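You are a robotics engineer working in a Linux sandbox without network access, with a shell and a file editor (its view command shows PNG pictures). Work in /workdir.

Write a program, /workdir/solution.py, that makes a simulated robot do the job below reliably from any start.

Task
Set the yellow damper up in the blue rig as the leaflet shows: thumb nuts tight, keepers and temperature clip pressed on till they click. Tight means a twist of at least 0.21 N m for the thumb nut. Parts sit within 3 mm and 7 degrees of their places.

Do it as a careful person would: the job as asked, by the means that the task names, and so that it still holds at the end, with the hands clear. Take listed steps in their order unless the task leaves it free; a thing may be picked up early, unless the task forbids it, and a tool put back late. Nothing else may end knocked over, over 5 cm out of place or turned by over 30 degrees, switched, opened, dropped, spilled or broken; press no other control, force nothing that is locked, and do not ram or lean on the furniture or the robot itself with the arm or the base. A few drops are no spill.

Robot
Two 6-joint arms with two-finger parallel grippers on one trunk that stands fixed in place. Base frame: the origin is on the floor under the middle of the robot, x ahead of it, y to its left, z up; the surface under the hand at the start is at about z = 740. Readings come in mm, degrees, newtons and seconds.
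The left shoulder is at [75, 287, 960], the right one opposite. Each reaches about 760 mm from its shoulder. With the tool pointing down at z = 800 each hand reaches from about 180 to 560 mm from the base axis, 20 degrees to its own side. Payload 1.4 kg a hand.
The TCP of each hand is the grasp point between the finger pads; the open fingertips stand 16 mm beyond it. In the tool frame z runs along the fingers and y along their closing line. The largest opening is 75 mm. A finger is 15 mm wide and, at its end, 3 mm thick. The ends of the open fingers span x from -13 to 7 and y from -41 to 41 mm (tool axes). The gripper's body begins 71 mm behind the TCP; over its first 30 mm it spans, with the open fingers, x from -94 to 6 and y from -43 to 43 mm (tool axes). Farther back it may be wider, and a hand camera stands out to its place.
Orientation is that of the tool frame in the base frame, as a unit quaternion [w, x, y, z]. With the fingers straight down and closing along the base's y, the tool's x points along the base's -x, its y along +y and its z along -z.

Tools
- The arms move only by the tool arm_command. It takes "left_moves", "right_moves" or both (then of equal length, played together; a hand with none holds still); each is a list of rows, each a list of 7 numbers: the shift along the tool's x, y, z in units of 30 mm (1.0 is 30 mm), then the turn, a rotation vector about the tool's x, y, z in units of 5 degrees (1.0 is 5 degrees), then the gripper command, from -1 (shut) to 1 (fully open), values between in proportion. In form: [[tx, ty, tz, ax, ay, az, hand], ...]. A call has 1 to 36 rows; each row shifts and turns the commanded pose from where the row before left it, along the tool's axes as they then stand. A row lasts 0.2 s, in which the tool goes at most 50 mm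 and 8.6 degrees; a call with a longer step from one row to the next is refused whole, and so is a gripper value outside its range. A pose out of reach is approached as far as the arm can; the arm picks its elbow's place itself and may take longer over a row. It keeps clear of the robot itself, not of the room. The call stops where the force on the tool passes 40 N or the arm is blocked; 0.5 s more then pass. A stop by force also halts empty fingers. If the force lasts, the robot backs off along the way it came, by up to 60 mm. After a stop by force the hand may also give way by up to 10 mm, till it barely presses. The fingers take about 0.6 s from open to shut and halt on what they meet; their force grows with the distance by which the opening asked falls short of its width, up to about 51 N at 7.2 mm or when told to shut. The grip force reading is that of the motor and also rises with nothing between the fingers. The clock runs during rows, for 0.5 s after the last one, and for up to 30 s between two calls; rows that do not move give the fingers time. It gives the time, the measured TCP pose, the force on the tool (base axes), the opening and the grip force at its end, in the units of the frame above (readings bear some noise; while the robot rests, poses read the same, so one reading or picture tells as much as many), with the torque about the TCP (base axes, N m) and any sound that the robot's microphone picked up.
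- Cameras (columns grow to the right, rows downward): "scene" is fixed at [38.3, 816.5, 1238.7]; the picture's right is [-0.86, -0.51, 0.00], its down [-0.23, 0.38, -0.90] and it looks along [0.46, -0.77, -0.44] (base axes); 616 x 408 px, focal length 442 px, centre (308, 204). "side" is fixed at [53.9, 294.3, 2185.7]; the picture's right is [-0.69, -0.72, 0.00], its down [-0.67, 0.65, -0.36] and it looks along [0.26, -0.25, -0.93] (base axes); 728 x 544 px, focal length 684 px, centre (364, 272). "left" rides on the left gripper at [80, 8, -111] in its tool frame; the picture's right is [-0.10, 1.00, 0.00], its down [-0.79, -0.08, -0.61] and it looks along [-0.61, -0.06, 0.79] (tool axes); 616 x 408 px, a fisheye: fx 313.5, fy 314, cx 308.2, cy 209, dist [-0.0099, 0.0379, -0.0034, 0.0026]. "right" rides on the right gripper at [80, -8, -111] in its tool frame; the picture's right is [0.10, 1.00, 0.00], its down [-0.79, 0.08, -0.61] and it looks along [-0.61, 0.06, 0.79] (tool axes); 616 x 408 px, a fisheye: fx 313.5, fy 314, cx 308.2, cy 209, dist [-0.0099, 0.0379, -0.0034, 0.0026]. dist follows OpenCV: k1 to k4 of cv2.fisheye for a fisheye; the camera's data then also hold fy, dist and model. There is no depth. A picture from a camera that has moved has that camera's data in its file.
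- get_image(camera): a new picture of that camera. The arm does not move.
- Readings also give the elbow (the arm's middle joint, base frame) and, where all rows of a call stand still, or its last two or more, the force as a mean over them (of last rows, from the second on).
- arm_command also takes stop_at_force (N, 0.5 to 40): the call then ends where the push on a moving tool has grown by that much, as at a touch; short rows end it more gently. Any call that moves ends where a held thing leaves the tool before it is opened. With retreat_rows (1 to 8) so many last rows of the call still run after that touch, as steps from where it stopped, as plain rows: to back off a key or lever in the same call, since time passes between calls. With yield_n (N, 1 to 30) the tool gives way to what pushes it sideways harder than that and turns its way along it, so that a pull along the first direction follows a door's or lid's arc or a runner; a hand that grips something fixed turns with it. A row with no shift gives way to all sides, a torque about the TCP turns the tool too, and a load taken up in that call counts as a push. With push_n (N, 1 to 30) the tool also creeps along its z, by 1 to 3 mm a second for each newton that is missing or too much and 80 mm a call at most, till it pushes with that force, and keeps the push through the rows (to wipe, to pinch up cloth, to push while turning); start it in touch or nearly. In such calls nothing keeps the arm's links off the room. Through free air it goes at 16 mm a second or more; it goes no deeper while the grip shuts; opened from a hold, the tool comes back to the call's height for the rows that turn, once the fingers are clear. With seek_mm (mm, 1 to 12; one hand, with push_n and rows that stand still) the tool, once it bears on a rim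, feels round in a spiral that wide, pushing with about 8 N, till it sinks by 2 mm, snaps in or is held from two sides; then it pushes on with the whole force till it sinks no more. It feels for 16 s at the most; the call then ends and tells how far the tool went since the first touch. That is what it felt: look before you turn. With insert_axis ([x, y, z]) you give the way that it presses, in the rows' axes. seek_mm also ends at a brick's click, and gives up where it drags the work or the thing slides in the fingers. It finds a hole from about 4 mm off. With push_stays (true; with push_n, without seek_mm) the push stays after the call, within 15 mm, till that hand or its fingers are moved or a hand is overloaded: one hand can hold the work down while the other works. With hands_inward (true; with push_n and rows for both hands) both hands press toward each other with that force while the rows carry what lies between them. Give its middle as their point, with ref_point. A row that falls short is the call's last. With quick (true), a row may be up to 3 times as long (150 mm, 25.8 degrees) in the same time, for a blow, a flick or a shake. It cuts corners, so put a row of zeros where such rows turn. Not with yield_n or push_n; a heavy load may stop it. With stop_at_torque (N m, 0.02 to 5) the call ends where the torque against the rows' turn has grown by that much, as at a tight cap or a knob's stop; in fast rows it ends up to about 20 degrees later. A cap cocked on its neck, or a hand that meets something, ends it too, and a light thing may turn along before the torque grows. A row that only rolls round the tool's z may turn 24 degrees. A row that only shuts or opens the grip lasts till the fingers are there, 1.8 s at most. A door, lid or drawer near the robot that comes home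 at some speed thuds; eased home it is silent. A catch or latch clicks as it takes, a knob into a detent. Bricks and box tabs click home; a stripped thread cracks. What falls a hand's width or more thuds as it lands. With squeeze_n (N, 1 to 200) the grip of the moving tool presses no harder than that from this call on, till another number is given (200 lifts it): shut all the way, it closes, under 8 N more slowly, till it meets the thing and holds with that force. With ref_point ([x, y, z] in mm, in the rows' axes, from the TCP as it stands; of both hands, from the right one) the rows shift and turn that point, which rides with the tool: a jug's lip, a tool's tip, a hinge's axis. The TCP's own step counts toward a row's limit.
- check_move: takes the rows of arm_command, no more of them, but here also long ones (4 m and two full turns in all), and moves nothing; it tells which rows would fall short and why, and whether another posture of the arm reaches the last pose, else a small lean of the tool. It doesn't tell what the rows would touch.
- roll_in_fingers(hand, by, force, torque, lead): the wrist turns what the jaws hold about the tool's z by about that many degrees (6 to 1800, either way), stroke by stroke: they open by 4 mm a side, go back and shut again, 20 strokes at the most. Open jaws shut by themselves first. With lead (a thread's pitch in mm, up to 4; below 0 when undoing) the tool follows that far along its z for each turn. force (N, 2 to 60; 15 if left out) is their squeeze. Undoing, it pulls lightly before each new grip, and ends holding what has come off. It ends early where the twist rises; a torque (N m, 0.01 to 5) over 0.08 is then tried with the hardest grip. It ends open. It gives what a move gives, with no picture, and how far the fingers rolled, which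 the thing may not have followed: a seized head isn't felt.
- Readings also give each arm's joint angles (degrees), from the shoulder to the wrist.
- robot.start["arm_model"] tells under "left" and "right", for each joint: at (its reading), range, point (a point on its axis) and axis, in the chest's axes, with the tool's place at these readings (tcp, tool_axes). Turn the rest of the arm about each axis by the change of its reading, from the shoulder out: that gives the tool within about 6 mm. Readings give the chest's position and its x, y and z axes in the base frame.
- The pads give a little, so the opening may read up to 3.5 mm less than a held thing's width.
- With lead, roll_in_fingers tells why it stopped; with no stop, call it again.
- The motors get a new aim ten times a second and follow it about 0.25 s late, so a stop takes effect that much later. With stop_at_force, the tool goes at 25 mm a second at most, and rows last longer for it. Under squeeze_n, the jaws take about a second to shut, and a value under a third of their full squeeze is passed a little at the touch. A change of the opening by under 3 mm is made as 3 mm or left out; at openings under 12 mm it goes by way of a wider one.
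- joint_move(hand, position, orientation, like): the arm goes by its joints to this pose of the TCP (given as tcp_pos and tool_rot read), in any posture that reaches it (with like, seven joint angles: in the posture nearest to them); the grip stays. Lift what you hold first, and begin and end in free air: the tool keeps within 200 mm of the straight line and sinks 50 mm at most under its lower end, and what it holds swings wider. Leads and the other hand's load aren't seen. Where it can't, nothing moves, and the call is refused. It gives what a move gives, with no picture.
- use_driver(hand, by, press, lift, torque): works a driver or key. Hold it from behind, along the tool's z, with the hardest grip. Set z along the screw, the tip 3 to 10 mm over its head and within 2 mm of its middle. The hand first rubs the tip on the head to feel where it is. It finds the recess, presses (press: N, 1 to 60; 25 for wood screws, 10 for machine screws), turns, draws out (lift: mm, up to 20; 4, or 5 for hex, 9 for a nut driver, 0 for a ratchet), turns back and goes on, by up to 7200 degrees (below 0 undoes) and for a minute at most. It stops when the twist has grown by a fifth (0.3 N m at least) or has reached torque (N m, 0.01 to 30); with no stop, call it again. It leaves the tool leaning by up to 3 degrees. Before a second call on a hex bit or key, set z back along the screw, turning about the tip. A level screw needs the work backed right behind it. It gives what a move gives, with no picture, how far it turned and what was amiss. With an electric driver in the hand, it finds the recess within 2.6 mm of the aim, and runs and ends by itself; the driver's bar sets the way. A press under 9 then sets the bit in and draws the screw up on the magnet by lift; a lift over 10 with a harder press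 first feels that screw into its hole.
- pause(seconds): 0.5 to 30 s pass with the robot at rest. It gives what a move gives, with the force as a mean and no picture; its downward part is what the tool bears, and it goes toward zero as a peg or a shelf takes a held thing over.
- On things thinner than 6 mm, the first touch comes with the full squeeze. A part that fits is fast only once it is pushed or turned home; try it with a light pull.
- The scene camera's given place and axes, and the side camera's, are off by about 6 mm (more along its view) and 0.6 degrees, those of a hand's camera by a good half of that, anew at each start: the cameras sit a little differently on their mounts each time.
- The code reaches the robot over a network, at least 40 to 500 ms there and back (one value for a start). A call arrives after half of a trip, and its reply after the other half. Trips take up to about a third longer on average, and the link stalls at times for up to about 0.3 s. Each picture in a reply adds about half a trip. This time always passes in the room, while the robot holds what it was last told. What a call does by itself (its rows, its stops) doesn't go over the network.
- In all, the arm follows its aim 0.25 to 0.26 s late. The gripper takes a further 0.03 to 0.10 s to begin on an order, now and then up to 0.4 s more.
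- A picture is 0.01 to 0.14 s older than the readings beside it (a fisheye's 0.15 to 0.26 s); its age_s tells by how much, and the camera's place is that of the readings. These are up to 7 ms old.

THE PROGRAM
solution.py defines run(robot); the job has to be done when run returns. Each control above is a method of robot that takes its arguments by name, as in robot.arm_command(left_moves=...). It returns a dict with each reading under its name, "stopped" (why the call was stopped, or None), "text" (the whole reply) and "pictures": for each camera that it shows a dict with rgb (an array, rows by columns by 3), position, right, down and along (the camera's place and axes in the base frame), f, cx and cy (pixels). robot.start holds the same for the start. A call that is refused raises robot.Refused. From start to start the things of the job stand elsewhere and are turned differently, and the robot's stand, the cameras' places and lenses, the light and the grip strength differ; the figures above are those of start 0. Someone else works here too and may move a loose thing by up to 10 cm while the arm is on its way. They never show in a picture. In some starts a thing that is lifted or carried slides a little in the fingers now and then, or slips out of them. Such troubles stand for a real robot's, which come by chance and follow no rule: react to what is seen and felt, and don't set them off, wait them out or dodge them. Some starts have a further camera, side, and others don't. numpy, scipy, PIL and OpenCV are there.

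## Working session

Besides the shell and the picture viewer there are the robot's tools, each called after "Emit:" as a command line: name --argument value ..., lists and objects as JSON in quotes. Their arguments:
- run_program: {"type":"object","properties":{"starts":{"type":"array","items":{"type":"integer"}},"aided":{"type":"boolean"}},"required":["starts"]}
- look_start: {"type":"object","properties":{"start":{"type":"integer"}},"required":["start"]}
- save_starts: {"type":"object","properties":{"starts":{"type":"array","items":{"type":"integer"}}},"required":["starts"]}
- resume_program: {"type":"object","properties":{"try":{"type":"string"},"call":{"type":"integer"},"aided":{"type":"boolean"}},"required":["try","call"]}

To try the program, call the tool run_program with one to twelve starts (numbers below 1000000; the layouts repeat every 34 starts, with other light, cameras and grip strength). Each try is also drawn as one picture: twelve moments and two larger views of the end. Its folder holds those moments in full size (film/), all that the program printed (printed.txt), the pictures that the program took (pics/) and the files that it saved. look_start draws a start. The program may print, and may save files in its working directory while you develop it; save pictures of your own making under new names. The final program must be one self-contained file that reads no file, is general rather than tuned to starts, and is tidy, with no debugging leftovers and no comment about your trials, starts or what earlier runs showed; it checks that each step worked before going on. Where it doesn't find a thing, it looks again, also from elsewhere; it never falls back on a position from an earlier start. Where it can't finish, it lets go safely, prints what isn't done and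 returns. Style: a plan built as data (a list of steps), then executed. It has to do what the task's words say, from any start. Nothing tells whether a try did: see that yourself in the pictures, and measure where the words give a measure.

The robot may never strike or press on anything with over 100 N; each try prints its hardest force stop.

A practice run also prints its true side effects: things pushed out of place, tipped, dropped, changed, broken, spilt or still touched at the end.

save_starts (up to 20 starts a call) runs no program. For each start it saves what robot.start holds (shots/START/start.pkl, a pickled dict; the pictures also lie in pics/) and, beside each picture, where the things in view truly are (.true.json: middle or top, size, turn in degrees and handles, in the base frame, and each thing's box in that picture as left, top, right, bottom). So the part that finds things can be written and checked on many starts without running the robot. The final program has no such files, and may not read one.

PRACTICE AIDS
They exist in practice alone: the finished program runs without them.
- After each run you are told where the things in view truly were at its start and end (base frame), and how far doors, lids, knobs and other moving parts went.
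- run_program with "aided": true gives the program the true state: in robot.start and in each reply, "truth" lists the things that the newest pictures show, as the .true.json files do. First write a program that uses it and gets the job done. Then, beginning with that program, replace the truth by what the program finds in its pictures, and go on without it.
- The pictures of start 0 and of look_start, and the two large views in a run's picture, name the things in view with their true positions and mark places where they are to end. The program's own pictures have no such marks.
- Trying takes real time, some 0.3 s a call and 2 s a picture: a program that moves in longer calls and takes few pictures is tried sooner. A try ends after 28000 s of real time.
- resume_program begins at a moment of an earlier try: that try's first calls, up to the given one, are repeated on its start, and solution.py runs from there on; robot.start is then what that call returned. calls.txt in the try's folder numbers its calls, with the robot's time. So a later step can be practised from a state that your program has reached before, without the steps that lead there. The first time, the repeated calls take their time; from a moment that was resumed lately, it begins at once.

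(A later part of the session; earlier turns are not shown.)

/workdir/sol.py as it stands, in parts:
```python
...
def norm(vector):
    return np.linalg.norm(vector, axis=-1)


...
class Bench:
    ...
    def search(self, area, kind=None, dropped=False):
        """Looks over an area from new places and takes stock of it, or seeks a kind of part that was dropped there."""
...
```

View /workdir/runs/045_start40/film.png

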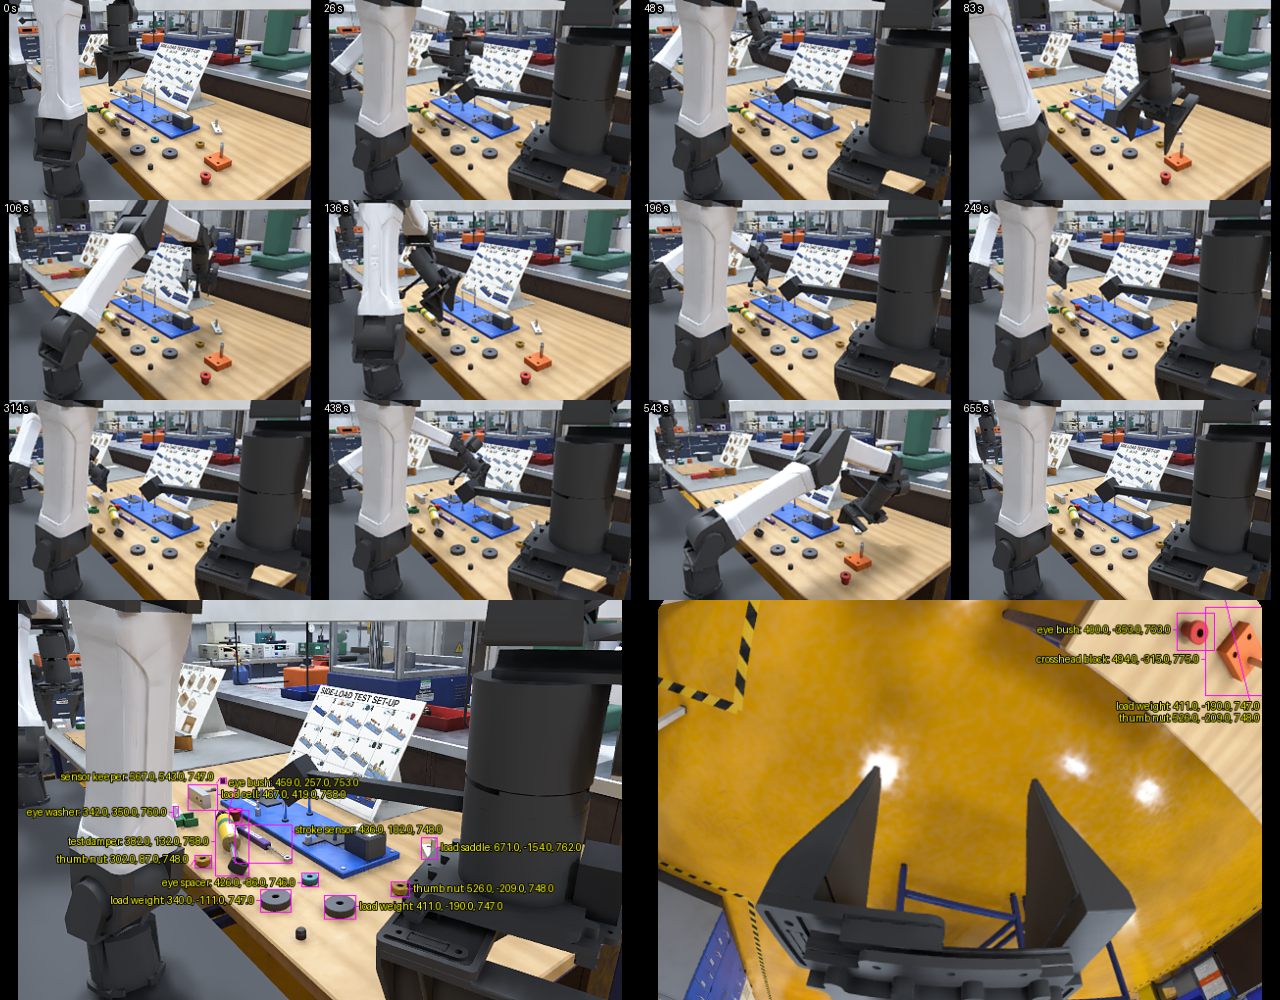

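```bash
cd /workdir; cat sh.py; ls runs/045_start40/o; python sh.py 045_start40 88,101,109,137 2 0.55; sed -n 85,112p runs/045_start40/calls.log | cut -c1-200
```

```text
# sh.py run n1,n2,... [cols] [scale] : sheet of overlays
import sys,cv2,numpy as np,glob
d=glob.glob('runs/'+sys.argv[1])[0];ns=sys.argv[2].split(',');cols=int(sys.argv[3]) if sys.argv[3:] else 2;k=float(sys.argv[4]) if sys.argv[4:] else .6
ims=[]
for n in ns:
    im=cv2.imread('%s/o/%04d.jpg'%(d,int(n)))
    if sys.argv[5:]:
        x0,y0,x1,y1=map(int,sys.argv[5].split(','));im=im[y0:y1,x0:x1]
    im=cv2.resize(im,None,fx=k,fy=k,interpolation=cv2.INTER_AREA);cv2.putText(im,n,(5,18),0,.6,(0,255,255),2);ims.append(im)
while len(ims)%cols: ims.append(ims[0]*0)
cv2.imwrite('v/a.png',np.vstack([np.hstack(ims[i:i+cols]) for i in range(0,len(ims),cols)]))
0088.jpg
0101.jpg
0109.jpg
0118.jpg
0127.jpg
0137.jpg
0150.jpg
0165.jpg
0177.jpg
114 arm_command 228.8 left [420.7, -49.2, 837.8] F[-0.9, 0.6, -3.8] T[-0.01, -0.12, 0.01] w8.8 {'left_moves': 6} 
115 joint_move 229.6 left [421.0, -48.9, 838.2] F[-0.4, 1.9, -4.2] T[0.01, -0.16, -0.03] w8.8 {} 
116 arm_command 235.3 left [481.0, 447.7, 802.4] F[0.0, -0.4, 1.8] T[0.07, 0.12, 0.05] w8.8 {'left_moves': 25} 
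117 pause 236.4 right [181.2, -559.7, 965.4] F[-0.1, 1.3, -0.7] T[-0.02, -0.01, -0.03] w75.1 {'seconds': 0.5} 
119 arm_command 238.4 left [497.6, 451.5, 798.0] F[-4.4, -1.0, 5.9] T[0.06, 0.25, -0.04] w8.8 {'left_moves': 6} 
120 arm_command 240.0 left [498.0, 452.0, 796.5] F[-2.3, -2.4, 6.4] T[0.09, 0.17, 0.09] w8.8 {'left_moves': 5} 
121 arm_command 241.6 left [499.5, 451.6, 794.1] F[-1.0, -1.6, 8.3] T[0.14, 0.15, 0.05] w8.8 {'left_moves': 5} 
122 arm_command 242.7 left [501.8, 449.7, 795.8] F[-0.4, -0.6, 2.0] T[0.09, 0.17, 0.01] w8.8 {'left_moves': 3} 
123 arm_command 244.9 left [503.8, 450.3, 824.4] F[-1.5, 0.2, -4.6] T[0.09, -0.1, 0.02] w8.8 {'left_moves': 6} 
124 joint_move 245.7 left [502.7, 449.8, 824.0] F[-0.8, -0.7, -4.3] T[0.07, -0.14, -0.06] w8.8 {} 
125 arm_command 247.6 left [481.3, 446.1, 800.5] F[0.5, -0.2, 0.3] T[0.04, -0.07, -0.02] w8.8 {'left_moves': 6} 
126 pause 248.7 right [181.2, -559.8, 965.3] F[-0.2, 0.8, -0.4] T[-0.06, 0.0, -0.02] w75.1 {'seconds': 0.5} 
128 arm_command 250.7 left [487.8, 447.8, 792.4] F[-0.9, -0.8, 4.7] T[0.07, 0.26, 0.09] w8.5 {'left_moves': 6} 
129 arm_command 252.3 left [488.7, 448.5, 790.3] F[-1.3, -2.6, 6.8] T[0.05, 0.28, 0.1] w8.8 {'left_moves': 5} 
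130 arm_command 253.9 left [489.8, 449.0, 788.9] F[0.0, -3.4, 7.0] T[0.06, 0.26, 0.09] w8.8 {'left_moves': 5} 
131 arm_command 255.5 left [489.6, 449.0, 788.5] F[-0.1, -2.6, 7.4] T[0.03, 0.12, 0.1] w8.8 {'left_moves': 5} 
132 arm_command 256.7 left [491.1, 448.1, 789.9] F[1.5, -0.3, 1.2] T[0.1, 0.12, 0.04] w8.8 {'left_moves': 3} 
133 arm_command 258.8 left [493.6, 447.5, 820.8] F[-1.4, -0.9, -4.1] T[0.06, -0.12, 0.01] w8.8 {'left_moves': 6} 
134 joint_move 259.6 left [492.6, 447.4, 820.6] F[-1.1, -0.7, -4.5] T[0.07, -0.17, -0.02] w8.8 {} 
135 arm_command 265.3 left [406.2, -32.7, 806.5] F[0.6, -0.9, -0.6] T[-0.05, -0.09, 0.01] w8.8 {'left_moves': 25} 
136 pause 266.4 right [181.2, -559.9, 965.2] F[-0.8, 0.9, -0.3] T[-0.06, 0.01, -0.01] w75.1 {'seconds': 0.5} 
138 arm_command 268.5 left [402.6, -32.6, 789.8] F[-0.6, -0.2, 4.2] T[0.21, 0.05, 0.11] w8.8 {'left_moves': 7} 
139 arm_command 270.1 left [403.2, -31.2, 789.2] F[-1.2, -0.7, 4.3] T[0.25, 0.09, 0.01] w8.8 {'left_moves': 5} 
140 arm_command 271.7 left [404.6, -31.9, 787.5] F[-2.6, 0.0, 6.2] T[0.24, 0.11, 0.04] w8.8 {'left_moves': 5} 
141 arm_command 273.2 left [404.8, -31.6, 787.4] F[-2.7, -0.7, 5.6] T[0.13, 0.11, 0.1] w8.8 {'left_moves': 5} 
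142 arm_command 274.8 left [407.2, -26.3, 785.9] F[-2.6, -1.1, 3.8] T[0.1, 0.06, 0.05] w8.8 {'left_moves': 5} 
143 arm_command 276.4 left [406.6, -26.6, 785.9] F[-1.1, -0.2, 4.7] T[0.18, -0.03, 0.04] w8.8 {'left_moves': 5} 
144 arm_command 278.0 left [406.2, -26.9, 785.8] F[-1.2, -0.6, 3.5] T[0.11, -0.1, 0.03] w8.8 {'left_moves': 5} 
```

View /workdir/v/a.png

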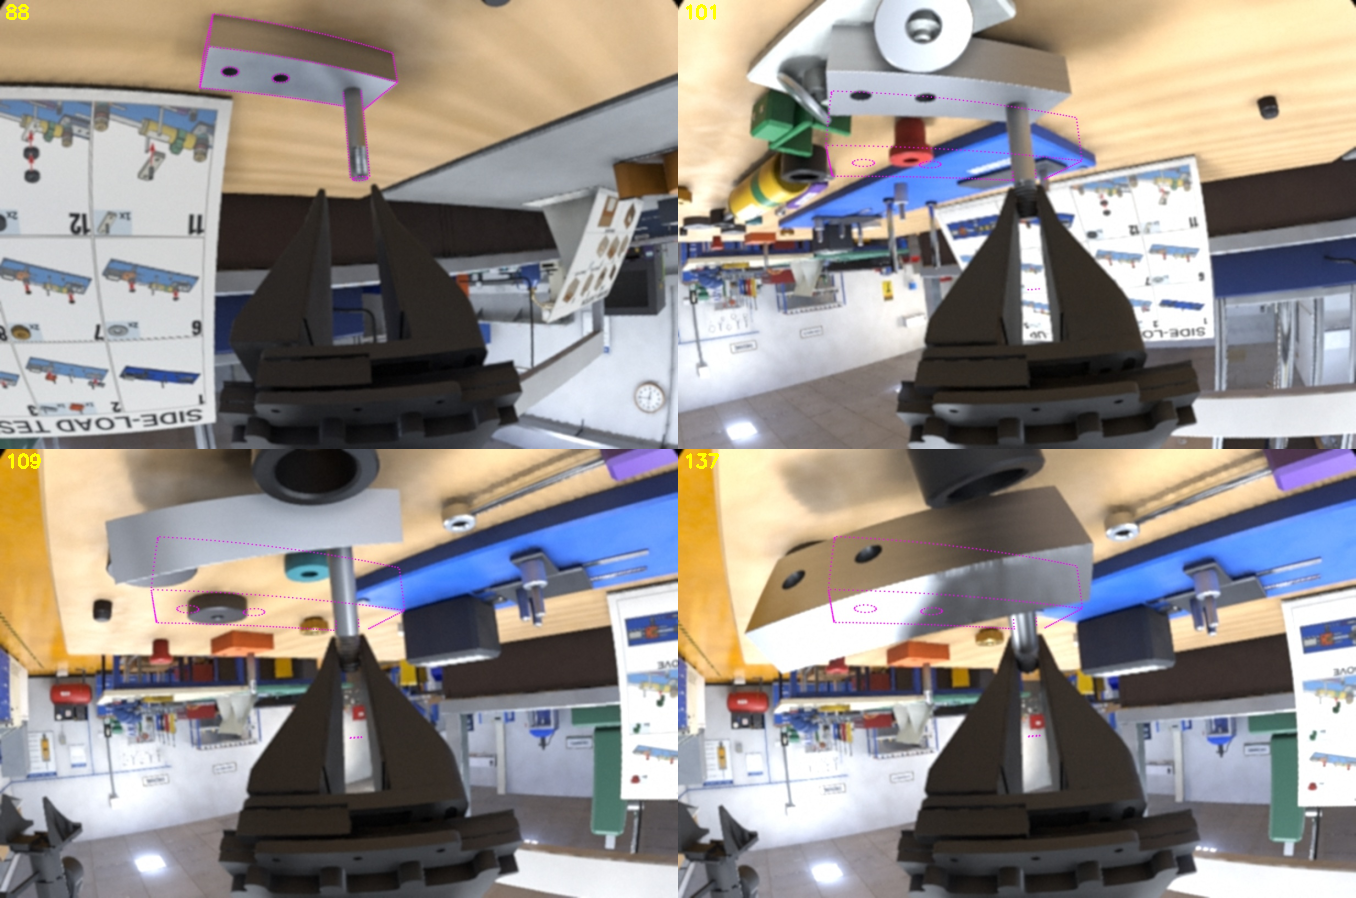

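```bash
cd /workdir; awk '$1>=92 && $1<=108' runs/045_start40/calls.log | cut -c1-200; cat > t_slid.py <<'E'
import glob,re,sys
import numpy as np
for f in sorted(glob.glob('runs/0[34][359]_*/log.txt')):
    cur='';first=False
    for l in open(f):
        if ' == ' in l: cur=l.strip()[:130];first=True
        m=re.search(r'held step \[(.*?)\] sup ([\d.]+) n (\d+)',l)
        if m:
            s=np.array(m[1].split(),float)
            if np.linalg.norm(s[:3])>3.5 or np.linalg.norm(s[3:])>6 or (float(m[2])<0.2 and 'washer' not in cur): print(f[5:16],l.split(']')[0],s.round(1),m[2],m[3],'first' if first else '',cur.split('==')[1][:100])
            first=False
E
python t_slid.py | cut -c1-220
```

```text
92 arm_command 189.1 left [641.1, 516.1, 814.7] F[-4.8, -1.2, -0.4] T[0.04, -0.03, 0.0] w19.4 {'left_moves': 5} 
93 arm_command 190.7 left [640.2, 516.1, 814.0] F[-3.6, -2.2, -0.2] T[0.04, -0.03, 0.0] w19.4 {'left_moves': 5} 
94 arm_command 193.4 left [650.8, 524.8, 778.0] F[-5.9, -1.9, 1.0] T[-0.05, -0.03, -0.01] w19.4 {'left_moves': 11} 
95 arm_command 195.0 left [654.0, 523.9, 779.7] F[-1.4, -1.1, 0.9] T[0.0, 0.07, 0.02] w19.4 {'left_moves': 5} 
96 arm_command 196.2 left [654.0, 524.1, 779.7] F[-2.1, -1.9, 1.7] T[0.12, 0.15, 0.03] w8.8 {'left_moves': 2} 
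97 arm_command 198.2 left [655.7, 524.4, 811.6] F[-0.8, 0.0, 0.0] T[0.07, -0.03, -0.04] w8.8 {'left_moves': 7} 
98 joint_move 199.0 left [655.4, 524.3, 811.7] F[1.7, 1.1, -0.1] T[0.11, -0.03, 0.02] w8.8 {} 
99 arm_command 203.3 left [412.5, 412.4, 815.1] F[0.3, 1.8, 6.9] T[-0.26, 0.43, -0.03] w8.8 {'left_moves': 18} 
100 pause 204.5 right [180.9, -559.1, 965.1] F[-0.9, 1.2, -0.2] T[-0.04, -0.02, -0.03] w75.1 {'seconds': 0.5} 
102 arm_command 207.3 left [422.9, 407.1, 808.2] F[-3.1, -1.0, 16.6] T[-0.18, 0.32, -0.02] w8.8 {'left_moves': 10} 
103 arm_command 208.9 left [422.3, 404.8, 805.1] F[-4.0, -3.3, 23.7] T[-0.1, 0.13, 0.02] w8.8 {'left_moves': 5} 
104 arm_command 210.4 left [425.3, 405.7, 810.1] F[-0.3, -0.6, 3.7] T[0.01, 0.06, 0.05] w8.8 {'left_moves': 5} 
105 arm_command 212.6 left [427.3, 405.9, 839.0] F[-0.5, -1.0, -3.9] T[0.06, -0.09, 0.02] w8.8 {'left_moves': 6} 
106 joint_move 213.4 left [426.3, 404.9, 839.4] F[0.2, 0.3, -4.6] T[0.03, -0.1, 0.0] w8.8 {} 
107 arm_command 218.6 left [405.1, -35.4, 811.3] F[-1.1, -0.6, 2.6] T[0.12, 0.04, 0.0] w8.8 {'left_moves': 22} 
108 pause 219.6 right [181.1, -559.5, 965.4] F[0.7, 0.8, 0.0] T[-0.02, 0.01, -0.1] w75.1 {'seconds': 0.5} 
039_start13 [423 775 [-2.8 -1.8  2.6 -0.2 -0.1  0. ] 0.68 146 first  bush in the eye on the crosshead pin right 11.36 29 True 0.00 pitch 45.00 at [ 0.  0. 24.] [ 134.55
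039_start14 [304 642 [ -0.7  -3.4  -2.  -10.2   2.9   0.6] 0.50 128   damper on both pins left 9.59 36 True 0.00 pitch -7.50 at [ 0. 25. 15.] [-186.61  -38.68   -0.  ]
039_start20 [699 1226 [ 0.9 -0.3 -2.2 -2.8 -9.5  0.1] 0.70 111 first  washer on the load cell pin left 6.04 32 True 0.00 pitch -0.00 at [0. 0. 6.] [ -8.35 414.55  19.  ]
039_start20 [726 1264 [-0.2 -0.  -0.6 -2.  -6.7 -0. ] 0.64 114   washer on the load cell pin left 6.04 32 True 0.00 pitch -0.00 at [0. 0. 6.] [ -8.35 414.55  19.  ]
039_start20 [758 1319 [ 0.7  0.1 -4.4  0.2  1.2 -0. ] 0.29 108 first  washer on the load cell pin left 7.97 32 True 0.00 pitch 15.00 at [0. 0. 6.] [ -5.54 416.26  19.  ]
039_start20 [765 1329 [ 1.8 -0.8  2.2  4.  16.   0.1] 0.67 103   washer on the load cell pin left 7.97 32 True 0.00 pitch 15.00 at [0. 0. 6.] [ -5.54 416.26  19.  ]
039_start20 [942 1702 [-1.4  0.6 -7.9  1.5  2.3 -0.1] 0.61 112 first  thumb nut tight on the crosshead pin right 18.22 30 True 30.00 pitch -15.00 at [-0.   0.  11.5] [-1
039_start26 [272 510 [-0.9  0.1 -3.5  0.1  0.8  0.4] 0.51 292   crosshead on the carriage right 4.65 9.60 True 0.00 pitch 22.50 at [ 0.  0. 36.] [ -78.12 -298.17  
039_start26 [898 1782 [ 0.6  1.2  3.4  0.7 -0.2 -0. ] 0.67 40 first  keeper on the right stud left 14.78 16 True 0.00 pitch -15.00 at [ 0.   0.  12.5] [-232.34 -237.97 
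039_start27 [636 1270 [-0.6 -1.3  3.5 -2.4  1.5  0. ] 0.58 97 first  thumb nut tight on the load cell pin left 4.48 30 True 120.00 pitch 15.00 at [ 0.   0.  11.5] [-202
039_start27 [642 1284 [ 1.1 -3.2 -2.7 -4.7 -1.  -0. ] 0.56 100   thumb nut tight on the load cell pin left 4.48 30 True 120.00 pitch 15.00 at [ 0.   0.  11.5] [-202
043_start36 [320 639 [ 1.9 -2.3 -2.8  0.8  0.8 -0. ] 0.63 145 first  bush in the eye on the load cell pin left 3.95 29 True 0.00 pitch 20.00 at [ 0.  0. 30.] [-203.36  
043_start46 [630 1196 [-1.7 -1.6 -2.8  0.   0.1 -0. ] 0.59 100 first  thumb nut tight on the load cell pin left 6.85 30 True 105.00 pitch 35.00 at [-0.  0. 13.] [-137.91Traceback (most recent call last):
  File "/workdir/t_slid.py", line 10, in <module>
    if np.linalg.norm(s[:3])>3.5 or np.linalg.norm(s[3:])>6 or (float(m[2])<0.2 and 'washer' not in cur): print(f[5:16],l.split(']')[0],s.round(1),m[2],m[3],'first' if first else '',cur.split('==')[1][:100])
                                                                                                                                                                                      ~~~~~~~~~~~~~~~^^^
IndexError: list index out of range
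```

```bash
cd /workdir; sed -i "s/cur.split('==')\[1\]/cur.split('==')[-1]/; s/0\[34\]\[359\]/04[35]/" t_slid.py; python t_slid.py | sed 's/ True / T /; s/ False / F /; s/pitch //' | cut -c1-190; grep -h "==.* 9.60 " runs/0{39,43,45}*/log.txt | cut -d' ' -f4- | cut -c1-120
```

```text
043_start36 [320 639 [ 1.9 -2.3 -2.8  0.8  0.8 -0. ] 0.63 145 first  bush in the eye on the load cell pin left 3.95 29 T 0.00 20.00 at [ 0.  0. 30.] [-203.36  
043_start46 [630 1196 [-1.7 -1.6 -2.8  0.   0.1 -0. ] 0.59 100 first  thumb nut tight on the load cell pin left 6.85 30 T 105.00 35.00 at [-0.  0. 13.] [-137.91
043_start49 [157 346 [ 0.9 -3.3 -1.3 -0.6 -0.2 -0. ] 0.71 39  
043_start49 [924 1911 [-1.8 -3.1 -0.9 -3.2  1.3  0. ] 0.81 95 first  thumb nut tight on the crosshead pin right 10.22 30 T 75.00 50.00 at [ 0.   0.  11.5] [ -9
043_start52 [99 207 [-0.2  0.6 -5.   6.2  0.  -0.1] 0.73 276   load cell on its pad left 3.88 36.00 T 0.00 0.00 at [ 0. 32. 14.] [-203.57  344.03    0.  
045_start35 [493 1020 [-2.4  3.7  0.9 -1.5 -0.9  0. ] 0.61 158 first  bush in the eye on the load cell pin left 8.10 29 T 0.00 -23.00 at [-0. -0. 26.] [-145.27 
045_start35 [993 2103 [ 0.5 -1.1  3.5 -0.8 -0.3 -0. ] 0.59 33   keeper on the left stud left 17.84 16 T 0.00 -15.00 at [ 0.  0. 11.] [-195.11  181.94    0
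045_start35 [1050 2220 [ 0.3 -0.6  3.6  0.   0.   0. ] 0.55 38   keeper on the left stud left 17.70 16 T 0.00 -15.00 at [-0.  0. 11.] [-186.31  184.42    0
045_start37 [245 461 [-1.  -1.7  3.   0.7 -0.5 -0. ] 0.68 104 first  spacer on the crosshead pin left 7.71 29 T 0.00 -15.00 at [ 0.   0.  12.5] [-226.   -208.1
045_start40 [101 204 [-0.6 -0.1  0.5  0.5  1.2  0. ] 0.12 304 first  load cell on its pad left 26.22 9.60 F 0.00 45.00 at [ 0.  0. 36.] [ 93.01 398.63   0.  ]
045_start40 [109 220 [ 0.1 -0.2  0.5  0.1 -0.3 -0.1] 0.11 306   load cell on its pad left 26.22 9.60 F 0.00 45.00 at [ 0.  0. 36.] [ 93.01 398.63   0.  ]
045_start40 [118 236 [-0.2 -0.  -0.   0.2 -0.7 -0.1] 0.09 306   load cell on its pad left 26.22 9.60 F 0.00 45.00 at [ 0.  0. 36.] [ 93.01 398.63   0.  ]
045_start40 [127 249 [ 0.2  0.   0.4 -0.1  0.4  0. ] 0.06 304   load cell on its pad left 26.22 9.60 F 0.00 45.00 at [ 0.  0. 36.] [ 93.01 398.63   0.  ]
045_start40 [137 266 [-0.  -0.  -0.1  0.1  0.2  0. ] 0.06 308   load cell on its pad left 26.22 9.60 F 0.00 45.00 at [ 0.  0. 36.] [ 93.01 398.63   0.  ]
045_start40 [150 289 [-0.1 -0.  -0.1  0.   0.1 -0. ] 0.04 309   load cell on its pad left 26.22 9.60 F 0.00 45.00 at [ 0.  0. 36.] [ 93.01 398.63   0.  ]
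045_start40 [165 310 [-0.1 -0.  -0.1  0.1 -0.9 -0.1] 0.04 306   load cell on its pad left 26.22 9.60 F 0.00 45.00 at [ 0.  0. 36.] [ 93.01 398.63   0.  ]
045_start42 [800 1652 [-1.9  3.4  0.4 -0.6 -0.4  0. ] 0.75 59 first  keeper on the left stud left 32.57 16 T 0.00 -30.00 at [ 0.   4.5 12.5] [-175.64  330.48  
045_start63 [307 691 [-0.3  0.3  3.5  1.1 -0.3 -0. ] 0.71 94   bush in the eye on the load cell pin left 12.57 29 T 0.00 -20.00 at [ 0.  0. 26.] [-262.16
045_start63 [313 703 [ 1.3  0.1 -3.4 -0.3  0.8  0. ] 0.72 95   bush in the eye on the load cell pin left 12.57 29 T 0.00 -20.00 at [ 0.  0. 26.] [-262.16
045_start63 [935 2133 [ 0.2 -1.5  4.7  1.4 -0.3 -0.2] 0.49 182 first  sensor on its studs left 6.53 16 T 0.00 5.00 at [ 0.  5. 10.] [-139.41   45.48   -0.  ]
load cell on its pad left 11.11 9.60 True 0.00 pitch 52.50 at [ 0.  0. 36.] [110.61  42.63  -0.  ]
crosshead on the carriage right 5.38 9.60 True 0.00 pitch 30.00 at [ 0.  0. 36.] [ 114.08 -383.4     0.  ]
saddle on its posts right 6.08 9.60 True 0.00 pitch 37.50 at [ 0. -0. 25.] [-119.4  -269.63    0.  ]
crosshead on the carriage right 4.17 9.60 True 0.00 pitch 22.50 at [ 0.  0. 36.] [-133.31 -304.12    0.  ]
saddle on its posts right 10.09 9.60 True 0.00 pitch 52.50 at [ 0.  0. 30.] [ 202.96 -262.17   -0.  ]
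load cell on its pad left 27.08 9.60 False 0.00 pitch 37.50 at [ 0.  0. 36.] [ 24.4  403.04   0.  ]
load cell on its pad left 6.81 9.60 True 0.00 pitch 30.00 at [ 0.  0. 36.] [-177.88  238.45   -0.  ]
crosshead on the carriage right 30.32 9.60 False 0.00 pitch 52.50 at [ 0.  0. 36.] [ 104.38 -403.21   -0.  ]
crosshead on the carriage right 8.12 9.60 True 0.00 pitch 45.00 at [ 0.  0. 36.] [-140.49 -219.13   -0.  ]
load cell on its pad left 7.21 9.60 True 0.00 pitch 22.50 at [ 0.  0. 36.] [116.06 405.66   0.  ]
crosshead on the carriage right 4.63 9.60 True 0.00 pitch 22.50 at [ 0.  0. 36.] [  67.93 -343.53   -0.  ]
load cell on its pad left 5.71 9.60 True 0.00 pitch 30.00 at [ 0.  0. 36.] [160.15 210.44  -0.  ]
crosshead on the carriage right 4.09 9.60 True 0.00 pitch 22.50 at [ 0.  0. 36.] [   9.33 -330.98   -0.  ]
crosshead on the carriage right 24.98 9.60 False 0.00 pitch 37.50 at [ 0.  0. 46.] [ 156.56 -219.48   -0.  ]
crosshead on the carriage right 4.92 9.60 True 0.00 pitch 22.50 at [ 0.  0. 36.] [-140.87 -159.25    0.  ]
load cell on its pad left 21.58 9.60 False 0.00 pitch 30.00 at [ 0.  0. 36.] [142.06 381.34   0.  ]
crosshead on the carriage right 12.39 9.60 True 0.00 pitch 45.00 at [ 0.  0. 36.] [ 145.28 -404.42    0.  ]
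saddle on its posts right 8.38 9.60 True 0.00 pitch 45.00 at [ 0.  0. 30.] [ 114.96 -238.31    0.  ]
load cell on its pad left 22.88 9.60 False 0.00 pitch 30.00 at [ 0.  0. 36.] [ 41.23 414.98  -0.  ]
load cell on its pad left 25.50 9.60 False 0.00 pitch 45.00 at [ 0.  0. 36.] [ 99.99 420.59  -0.  ]
crosshead on the carriage right 18.08 9.60 True 0.00 pitch 37.50 at [ 0.  0. 46.] [ 135.18 -233.05    0.  ]
crosshead on the carriage right 18.82 9.60 True 0.00 pitch 37.50 at [ 0.  0. 46.] [ 135.73 -232.89   -0.  ]
crosshead on the carriage right 18.82 9.60 True 0.00 pitch 37.50 at [ 0.  0. 46.] [ 135.73 -232.89   -0.  ]
crosshead on the carriage right 26.68 9.60 False 0.00 pitch 52.50 at [ 0.  0. 36.] [ 143.91 -224.81   -0.  ]
crosshead on the carriage right 5.09 9.60 True 0.00 pitch 30.00 at [ 0.  0. 36.] [-163.27 -100.04   -0.  ]
load cell on its pad left 4.44 9.60 True 0.00 pitch 15.00 at [ 0.  0. 36.] [-161.68  288.4     0.  ]
crosshead on the carriage right 4.29 9.60 True 0.00 pitch 22.50 at [ 0.  0. 36.] [ -91.44 -305.9     0.  ]
crosshead on the carriage right 4.65 9.60 True 0.00 pitch 22.50 at [ 0.  0. 36.] [ -78.12 -298.17   -0.  ]
crosshead on the carriage right 4.13 9.60 True 0.00 pitch 22.50 at [ 0.  0. 36.] [ -21.31 -320.54    0.  ]
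saddle on its posts left 14.59 9.60 True 0.00 pitch 45.00 at [-0.  0. 25.] [-227.15 -433.68    0.  ]
load cell on its pad left 5.60 9.60 True 0.00 pitch 30.00 at [ 0.  0. 36.] [133.13 295.02   0.  ]
crosshead on the carriage right 5.19 9.60 True 0.00 pitch 15.00 at [ 0.  0. 36.] [  38.16 -325.36   -0.  ]
load cell on its pad left 24.13 9.60 False 0.00 pitch 40.00 at [ 0.  0. 36.] [108.23 370.49  -0.  ]
crosshead on the carriage right 5.13 9.60 True 0.00 pitch 30.00 at [ 0.  0. 36.] [  -1.72 -385.42   -0.  ]
load cell on its pad left 9.49 9.60 True 0.00 pitch 45.00 at [ 0.  0. 36.] [ 59.4  357.78   0.  ]
crosshead on the carriage right 16.64 9.60 True 0.00 pitch 60.00 at [ 0.  0. 36.] [ 157.28 -351.78   -0.  ]
load cell on its pad left 26.34 9.60 False 0.00 pitch 40.00 at [ 0.  0. 36.] [ 24.73 402.5    0.  ]
load cell on its pad left 6.49 9.60 True 0.00 pitch 30.00 at [ 0.  0. 36.] [-179.91  240.89    0.  ]
crosshead on the carriage right 29.03 9.60 False 0.00 pitch 50.00 at [ 0.  0. 36.] [ 103.71 -403.24    0.  ]
crosshead on the carriage right 7.53 9.60 True 0.00 pitch 40.00 at [ 0.  0. 36.] [-135.94 -218.34   -0.  ]
saddle on its posts right 15.32 9.60 True 0.00 pitch 60.00 at [ 0.  0. 30.] [ -40.33 -291.38    0.  ]
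load cell on its pad left 6.71 9.60 True 0.00 pitch 25.00 at [ 0.  0. 36.] [115.86 405.54   0.  ]
crosshead on the carriage right 4.41 9.60 True 0.00 pitch 20.00 at [ 0.  0. 36.] [  68.03 -343.76    0.  ]
saddle on its posts right 5.19 9.60 True 0.00 pitch 25.00 at [-0.  0. 25.] [-169.64 -433.53    0.  ]
crosshead on the carriage right 23.64 9.60 False 0.00 pitch 40.00 at [ 0.  0. 46.] [ 156.53 -219.54   -0.  ]
crosshead on the carriage right 21.43 9.60 False 0.00 pitch 30.00 at [ 0.  0. 36.] [  93.71 -204.69   -0.  ]
saddle on its posts right 6.41 9.60 True 0.00 pitch 40.00 at [ 0.  0. 25.] [ -13.84 -292.47   -0.  ]
saddle on its posts right 20.07 9.60 False 0.00 pitch 30.00 at [ 0.  0. 25.] [  96.32 -190.2    -0.  ]
saddle on its posts right 4.94 9.60 True 0.00 pitch 25.00 at [ 0.  0. 25.] [ -24.56 -441.11    0.  ]
load cell on its pad left 21.30 9.60 False 0.00 pitch 30.00 at [ 0.  0. 36.] [142.1  381.47   0.  ]
crosshead on the carriage right 11.52 9.60 True 0.00 pitch 50.00 at [ 0.  0. 36.] [ 145.54 -403.99    0.  ]
crosshead on the carriage right 11.48 9.60 True 0.00 pitch 40.00 at [ 0.  0. 36.] [  87.5  -379.14    0.  ]
saddle on its posts left 6.76 9.60 True 0.00 pitch 40.00 at [ 0.  0. 25.] [-147.3  -325.41    0.  ]
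crosshead on the carriage right 13.00 9.60 True 0.00 pitch 60.00 at [ 0.  0. 36.] [ 149.84 -360.9     0.  ]
load cell on its pad left 22.28 9.60 False 0.00 pitch 30.00 at [ 0.  0. 36.] [ 40.96 414.95  -0.  ]
load cell on its pad left 24.67 9.60 False 0.00 pitch 40.00 at [ 0.  0. 36.] [ 98.67 445.41  -0.  ]
crosshead on the carriage right 12.18 9.60 True 0.00 pitch 40.00 at [ 0.  0. 46.] [ 135.13 -233.23   -0.  ]
saddle on its posts right 8.31 9.60 True 0.00 pitch 45.00 at [ 0. -0. 25.] [ -84.62 -524.33   -0.  ]
load cell on its pad left 5.25 9.60 True 0.00 pitch 25.00 at [ 0.  0. 36.] [ 32.63 414.64  -0.  ]
crosshead on the carriage right 9.12 9.60 True 0.00 pitch 35.00 at [ 0.  0. 36.] [ 101.59 -258.49    0.  ]
load cell on its pad left 5.05 9.60 True 0.00 pitch 20.00 at [ 0.  0. 36.] [119.13 325.13   0.  ]
crosshead on the carriage right 7.44 9.60 True 0.00 pitch 20.00 at [ 0.  0. 36.] [  43.68 -354.77   -0.  ]
load cell on its pad left 21.76 9.60 False 0.00 pitch 30.00 at [ 0.  0. 36.] [125.02 361.34  -0.  ]
crosshead on the carriage right 5.72 9.60 True 0.00 pitch 30.00 at [ 0.  0. 36.] [ 127.32 -395.66   -0.  ]
saddle on its posts right 9.46 9.60 True 0.00 pitch 50.00 at [ 0.  0. 25.] [ 134.47 -281.36   -0.  ]
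saddle on its posts left 6.50 9.60 True 0.00 pitch 35.00 at [ 0.  0. 25.] [ 120.58 -162.23   -0.  ]
crosshead on the carriage left 4.21 9.60 True 0.00 pitch 20.00 at [ 0.  0. 36.] [-159.44  -98.76    0.  ]
saddle on its posts right 5.77 9.60 True 0.00 pitch 30.00 at [ 0.  0. 25.] [  75.01 -417.59   -0.  ]
load cell on its pad left 9.73 9.60 True 0.00 pitch 45.00 at [ 0.  0. 36.] [180.63 314.62  -0.  ]
crosshead on the carriage right 4.16 9.60 True 0.00 pitch 20.00 at [ 0.  0. 36.] [-195.06 -281.09    0.  ]
load cell on its pad left 26.22 9.60 False 0.00 pitch 45.00 at [ 0.  0. 36.] [ 93.01 398.63   0.  ]
load cell on its pad left 4.51 9.60 True 0.00 pitch 15.00 at [ 0.  0. 36.] [-171.43  357.12    0.  ]
crosshead on the carriage right 5.10 9.60 True 0.00 pitch 20.00 at [ 0.  0. 36.] [-175.75 -311.19   -0.  ]
crosshead on the carriage right 5.50 9.60 True 0.00 pitch 30.00 at [ 0.  0. 36.] [ -19.34 -320.15    0.  ]
saddle on its posts left 5.08 9.60 True 0.00 pitch 25.00 at [ 0.  0. 25.] [-176.35 -306.67    0.  ]
load cell on its pad left 8.51 9.60 True 0.00 pitch 45.00 at [ 0.  0. 36.] [221.68 393.82  -0.  ]
load cell on its pad left 5.29 9.60 True 0.00 pitch 25.00 at [ 0.  0. 36.] [117.56 232.21  -0.  ]
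saddle on its posts right 3.78 9.60 True 0.00 pitch 20.00 at [ 0.  0. 25.] [ -51.53 -418.74    0.  ]
load cell on its pad left 6.73 9.60 True 0.00 pitch 25.00 at [ 0.  0. 36.] [149.55 361.99   0.  ]
load cell on its pad left 5.59 9.60 True 0.00 pitch 20.00 at [ 0.  0. 36.] [114.43 303.57  -0.  ]
crosshead on the carriage right 21.54 9.60 False 0.00 pitch 35.00 at [ 0.  0. 36.] [ 167.3  -242.86    0.  ]
saddle on its posts right 4.81 9.60 True 0.00 pitch 30.00 at [ 0.  0. 25.] [  51.54 -305.71    0.  ]
load cell on its pad left 8.58 9.60 True 0.00 pitch 45.00 at [ 0.  0. 36.] [189.26 302.07   0.  ]
crosshead on the carriage right 4.91 9.60 True 0.00 pitch 25.00 at [ 0.  0. 36.] [  17.51 -370.27    0.  ]
saddle on its posts right 23.14 9.60 False 0.00 pitch 45.00 at [ 0.  0. 30.] [ 126.46 -160.26   -0.  ]
load cell on its pad left 5.23 9.60 True 0.00 pitch 15.00 at [ 0.  0. 36.] [ 79.33 332.4   -0.  ]
load cell on its pad left 5.36 9.60 True 0.00 pitch 15.00 at [ 0.  0. 36.] [ 71.39 339.59   0.  ]
crosshead on the carriage right 4.72 9.60 True 0.00 pitch 15.00 at [ 0.  0. 36.] [-179.92 -260.01    0.  ]
saddle on its posts right 4.64 9.60 True 0.00 pitch 25.00 at [ 0.  0. 25.] [ -95.91 -367.01    0.  ]
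```

```bash
cd /workdir; echo 41; grep -A14 "== spacer on the crosshead" runs/045_start41/log.txt | head -16 | cut -c1-200; echo 63; grep -v candidate runs/045_start63/log.txt | sed -n '/== sensor/,/STEP 11/p' | cut -c1-200; ls runs/045_start41/o | tail -12 | tr '\n' ' '
```

```text
41
[211 464] == spacer on the crosshead pin left 19.85 29 True 0.00 pitch -5.00 at [ 0. -0. 14.] [-261.58  113.61    0.  ]
[215 477] pick look step [-0.09  0.01 -0.02 -0.   -0.    0.  ] sup 0.04 n 155
[215 477] SETBACK it isn't where it was
[231 500] missing []
[231 500] again spacer [(array([-261.13,  113.29,    7.05]), 0)] [([466.0, 224.0, 786.0], -131.0, 0, [780.0, 792.0]), ([204.0, 192.0, 746.0], 18.0, 0, [740.0, 752.0])]
[231 500] == spacer on the crosshead pin left 19.33 29 True 0.00 pitch -5.00 at [ 0. -0. 14.] [-261.13  113.29   -0.  ]
[235 512] pick look step [ 0.    0.01 -0.    0.    0.   -0.  ] sup 0.06 n 155
[235 512] SETBACK it isn't where it was
[251 537] missing []
[251 537] again spacer [(array([-261.26,  113.22,    7.05]), 0)] [([466.0, 224.0, 786.0], -131.0, 0, [780.0, 792.0]), ([204.0, 192.0, 746.0], 18.0, 0, [740.0, 752.0])]
[251 537] == spacer on the crosshead pin left 19.47 29 True 0.00 pitch -5.00 at [ 0. -0. 14.] [-261.26  113.22   -0.  ]
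[255 548] pick look step [-0.01  0.13 -0.01 -0.   -0.   -0.  ] sup 0.05 n 155
[255 548] SETBACK it isn't where it was
[271 574] missing []
[271 574] again spacer [(array([-261.41,  113.29,    7.05]), 0)] [([466.0, 224.0, 786.0], -131.0, 0, [780.0, 792.0]), ([204.0, 192.0, 746.0], 18.0, 0, [740.0, 752.0])]
[271 574] == spacer on the crosshead pin left 19.65 29 True 0.00 pitch -5.00 at [ 0. -0. 14.] [-261.41  113.29    0.  ]
63
[852 1932] == sensor on its studs left 22.75 16 False 0.00 pitch 10.00 at [ 0. 20. 10.] [-130.36  -75.56    0.  ]
[858 1957] pick look step [ 1.11 -1.12  0.86 -0.   -0.    0.09] sup 0.71 n 215
[864 1969] shut 15.10 16 [-1.11  0.53  0.54 -0.31  0.33  0.17]
[869 1982] held step [-0.09  0.17  0.22  0.57 -0.13 -0.11] sup 0.67 n 197
[873 1990] dip [ 0.17 -0.19  0.  ] [ 3.84 -0.09  0.15  0.09] -> [-1.68  1.02  0.13] [-1.1 -0.4  5. ]
[876 1996] == sensor on its studs right 6.35 16 True 0.00 pitch 35.00 at [ 0.  5. 13.] [-161.63   61.19   -0.  ]
[882 2014] pick look step [ 0.06  0.57  0.54  0.   -0.    0.07] sup 0.71 n 330
[885 2021] shut 14.80 16 [ 0.66  0.67  0.02  0.25  0.18 -0.25]
[888 2027] SETBACK stopped in row 7 (right hand): the held thing left the tool; the commanded pose is now the measured one
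[923 2108] closer [-132.26   67.39    9.99] 0.00 [<sol.View object at 0x7ff21030b610>, <sol.View object at 0x7ff210349f90>, <sol.View object at 0x7ff21034bed0>]
[923 2108] rig step [ 0.03  0.16 -0.    0.15 -0.08 -0.05] sup 0.64 n 506
[923 2108] rig step [ 0.76 -0.37 -0.26  0.02 -0.15  0.03] sup 0.84 n 828
[923 2108] rig step [ 0.4   0.12 -0.3   0.04 -0.1   0.03] sup 0.81 n 606
[923 2108] found [-132.83   67.48    9.99] 0.00 0.80
[923 2108] again sensor [(array([-132.83,   67.48,    9.99]), 0)] [([326.0, 74.0, 748.0], -107.0, 90, [740.0, 756.0])]
[923 2108] == sensor on its studs left 6.53 16 True 0.00 pitch 5.00 at [ 0.  5. 10.] [-139.41   45.48   -0.  ]
[927 2119] pick look step [ 1.38 -0.55  0.45 -0.    0.   -0.03] sup 0.50 n 331
[930 2125] shut 15.10 16 [ 0.76 -0.79  0.12 -0.03 -0.07  0.09]
[935 2133] held step [ 0.16 -1.48  4.7   1.35 -0.31 -0.15] sup 0.49 n 182
[935 2133] SETBACK it has slid too far in the fingers
[941 2144] held step [-0.41 -1.66 -2.41 -3.55  0.99  0.12] sup 0.51 n 190
[953 2168] dip [-0.78  0.43  0.  ] [ 3.22  0.17  1.15 -0.06] -> [ 0.69 -1.04  1.63] [-1.8  1.2  8. ]
[956 2173] == sensor on its studs right 9.17 16 True 0.00 pitch 35.00 at [ 0.  5. 13.] [-136.8    43.34    0.45]
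[963 2196] pick look step [-0.76  0.5   0.27  0.    0.   -0.03] sup 0.40 n 329
[967 2204] shut 15.10 16 [ 0.06  0.4   1.08  0.28  0.26 -0.36]
[972 2213] held step [-0.07  0.13 -0.09  0.14  0.07 -0.53] sup 0.37 n 160
[972 2213] rig step [ 0.28  0.7  -0.26  0.02  0.06 -0.11] sup 0.73 n 216
[975 2217] held step [-0.1   0.12 -0.06  0.25  0.09 -0.6 ] sup 0.35 n 156
[975 2217] rig step [ 0.8   0.67  0.27  0.05 -0.24 -0.02] sup 0.73 n 158
[988 2242] dip [1.02 1.06 0.  ] [ 4.52  0.57 -0.06  0.14] -> [1.1  2.38 2.94] [-3.8 -1.6  5.9]
[991 2245] held step [-0.11 -0.14 -0.11 -0.12  0.08 -0.65] sup 0.33 n 159
[991 2245] rig step [ 0.95  0.43  0.28 -0.   -0.28 -0.04] sup 0.73 n 158
[997 2257] dip [0.09 0.39 0.  ] [ 4.54  0.14 -0.1  -0.18] -> [  6.26   1.52 -10.8 ] [-0.1  1.5  3.2]
[1000 2261] held step [-0.26 -0.12  0.06  0.9   0.11 -0.38] sup 0.33 n 155
[1000 2261] rig step [ 0.55  0.49  0.3   0.09 -0.14 -0.18] sup 0.70 n 159
[1008 2277] dip [0.3  0.42 0.  ] [ 5.17  0.18  0.3  -0.06] -> [ 5.35  4.73 -9.61] [-1.1 -0.7  0.6]
[1011 2280] held step [-0.15  0.12 -0.02  0.44  0.11 -0.6 ] sup 0.32 n 160
[1011 2280] rig step [ 0.59  0.25 -0.02  0.05 -0.09 -0.16] sup 0.64 n 136
[1030 2318] dip [0.22 0.48 0.  ] [4.3  0.35 0.09 0.13] -> [ 1.95  4.64 -6.58] [-1.6  0.5  4.2]
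[1033 2321] held step [-0.24  0.41  0.64  1.27  0.15 -0.27] sup 0.29 n 153
[1033 2321] rig step [ 0.59  0.12  0.06  0.01 -0.12 -0.18] sup 0.65 n 125
[1038 2331] SETBACK something is in the hand's way
[1044 2341] held step [-0.17  0.48  0.65  1.3  -0.21 -0.05] sup 0.33 n 155
[1067 2386] dip [-1.22 -0.93  0.  ] [ 1.33 -0.46 -0.33  0.21] -> [-0.8  -0.33  1.21] [-0.4 -1.6  5.3]
[1070 2392] == sensor on its studs left 10.49 16 True 0.00 pitch 5.00 at [ 0.  5. 10.] [-138.36   43.51    0.  ]
[1077 2415] pick look step [ 0.52 -1.27  0.05  0.    0.    0.02] sup 0.47 n 228
[1081 2423] shut 15.10 16 [ 0.39  0.86 -1.18  0.05 -0.14  0.34]
[1086 2431] held step [ 0.29 -0.11  0.05  0.37 -0.18 -0.29] sup 0.44 n 192
[1086 2431] rig step [ 0.69 -0.35 -0.06 -0.08 -0.11 -0.14] sup 0.79 n 217
[1090 2437] held step [ 0.27 -0.12  0.17  0.35 -0.18 -0.26] sup 0.43 n 192
[1090 2437] rig step [ 0.83 -0.58  0.19 -0.14 -0.06 -0.07] sup 0.72 n 196
[1103 2462] dip [-0.15  0.44  0.  ] [ 5.16  0.21 -0.27 -0.  ] -> [ 1.   -0.61  4.02] [-2.6  4.6 10.7]
[1106 2466] held step [ 0.24 -0.13  0.13  0.36 -0.14 -0.18] sup 0.42 n 192
[1106 2466] rig step [ 0.85 -0.92  0.06 -0.17 -0.08 -0.12] sup 0.74 n 267
[1114 2482] SETBACK something is in the hand's way
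[1120 2492] held step [ 0.19 -0.16  0.16  0.94 -0.46 -0.22] sup 0.51 n 191
[1135 2522] dip [-0.2  -0.18  0.  ] [0.39 0.21 0.25 0.18] -> [-0.68 -0.42 -0.07] [-0.7  2.8  3.5]
[1138 2527] == sensor on its studs left 11.30 16 True 0.00 pitch 35.00 at [ 0. 50. 13.] [-138.52   41.82    0.05]
[1142 2534] pick look step [ 0.78  0.11  0.01 -0.   -0.    0.38] sup 0.47 n 383
[1146 2542] shut 14.80 16 [ 0.46  0.33  0.38 -0.08 -0.09 -0.22]
[1151 2551] held step [ 0.16  0.28 -0.68  0.64 -0.05 -0.09] sup 0.34 n 234
[1151 2551] rig step [ 0.59 -0.38 -0.13 -0.1  -0.14 -0.08] sup 0.66 n 232
[1154 2555] held step [ 0.08  0.39 -0.93  1.14 -0.03 -0.24] sup 0.35 n 226
[1154 2555] rig step [ 0.87 -0.32  0.41 -0.09 -0.29 -0.03] sup 0.70 n 198
[1168 2582] dip [ 4.89 -0.51  0.  ] [ 4.63 -0.11 -1.28 -0.07] -> [ 5.54  0.58 -6.09] [0.8 1.1 1. ]
[1171 2585] held step [ 0.07  0.44 -0.8   1.46 -0.05 -0.29] sup 0.34 n 227
[1171 2585] rig step [ 1.08 -0.67  0.3  -0.14 -0.24 -0.08] sup 0.68 n 173
[1179 2601] dip [-0.12  0.34  0.  ] [ 5.23  0.18 -0.72  0.02] -> [ 1.32 -1.04  3.03] [-3.7  4.7 10.9]
[1182 2604] held step [ 0.44 -0.38  0.53 -0.07 -0.    0.37] sup 0.35 n 222
[1182 2604] rig step [ 1.05 -0.33  0.28 -0.22 -0.25  0.06] sup 0.68 n 202
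[1197 2633] dip [ 0.39 -0.28  0.  ] [ 4.65 -0.2   0.85  0.01] -> [ 1.7  -2.25  2.84] [-2.1 -0.2 11. ]
[1200 2636] held step [ 0.11  0.26 -0.7   0.54 -0.03 -0.18] sup 0.35 n 227
[1200 2636] rig step [-0.04  0.8  -0.32  0.16 -0.1   0.03] sup 0.65 n 195
[1218 2671] SETBACK something is in the hand's way
[1224 2682] held step [ 0.25 -0.17  0.17 -0.51  0.08  0.02] sup 0.37 n 241
[1229 2692] dip [ 0.22 -0.4   0.  ] [ 3.79  0.19  0.29 -0.07] -> [-1.98 -1.55  0.46] [-0.4  2.8  2.1]
[1232 2698] == sensor on its studs right 14.04 5 True 0.00 pitch 5.00 at [  0.  -52.   12.5] [-161.83 -181.76    0.  ]
[1239 2720] pick look step [-0.35 -0.45 -0.11  0.   -0.   -0.13] sup 0.29 n 90
[1239 2720] SETBACK it isn't where it was
[1267 2773] closer [-156.17 -156.36    9.99] 0.00 [<sol.View object at 0x7ff210349f90>, <sol.View object at 0x7ff210348cd0>, <sol.View object at 0x7ff21036a8f0>]
[1267 2773] rig step [ 0.17 -0.17  0.12 -0.03 -0.08 -0.04] sup 0.82 n 362
[1267 2773] rig step [ 0.2   0.32 -0.28 -0.06 -0.1   0.08] sup 0.80 n 651
[1267 2773] rig step [ 0.68  0.2  -0.36  0.11 -0.06 -0.08] sup 0.77 n 538
[1267 2773] found [-156.42 -156.95    9.99] 0.00 0.85
[1267 2773] again sensor [(array([-156.42, -156.95,    9.99]), 0)] [([303.0, -151.0, 748.0], -105.0, 90, [740.0, 756.0])]
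[1267 2773] == sensor on its studs right 14.06 5 True 0.00 pitch 5.00 at [  0.  -52.   12.5] [-162.53 -179.09    0.  ]
[1271 2783] pick look step [ 0.86 -0.9  -0.22  0.    0.    0.  ] sup 0.35 n 147
[1271 2783] SETBACK it isn't where it was
[1287 2810] missing []
[1287 2810] again sensor [(array([-156.21, -156.6 ,    9.99]), 0)] [([303.0, -151.0, 748.0], -105.0, 90, [740.0, 756.0])]
[1287 2810] == sensor on its studs right 14.05 5 True 0.00 pitch 5.00 at [  0.  -52.   12.5] [-162.29 -178.75    0.  ]
[1291 2819] pick look step [ 0.82 -1.19 -0.28  0.    0.   -0.21] sup 0.33 n 146
[1291 2819] SETBACK it isn't where it was
[1291 2819] STEP 11 FAILED cpu 41.28 [([303.0, -151.0, 748.0], -105.0, 90, [740.0, 756.0])]
0163.jpg 0180.jpg 0192.jpg 0211.jpg 0215.jpg 0235.jpg 0255.jpg 0275.jpg 0295.jpg 0315.jpg 0335.jpg 0355.jpg 
```

```bash
cd /workdir; python sh.py 045_start41 215,355 2 0.55; cp v/a.png v/b.png; python sh.py 045_start63 927,935 2 0.55; python -c "
import cv2,numpy as np
cv2.imwrite('v/a.png',np.vstack([cv2.imread('v/b.png'),cv2.imread('v/a.png')]))"
```

```text
(no output)
```

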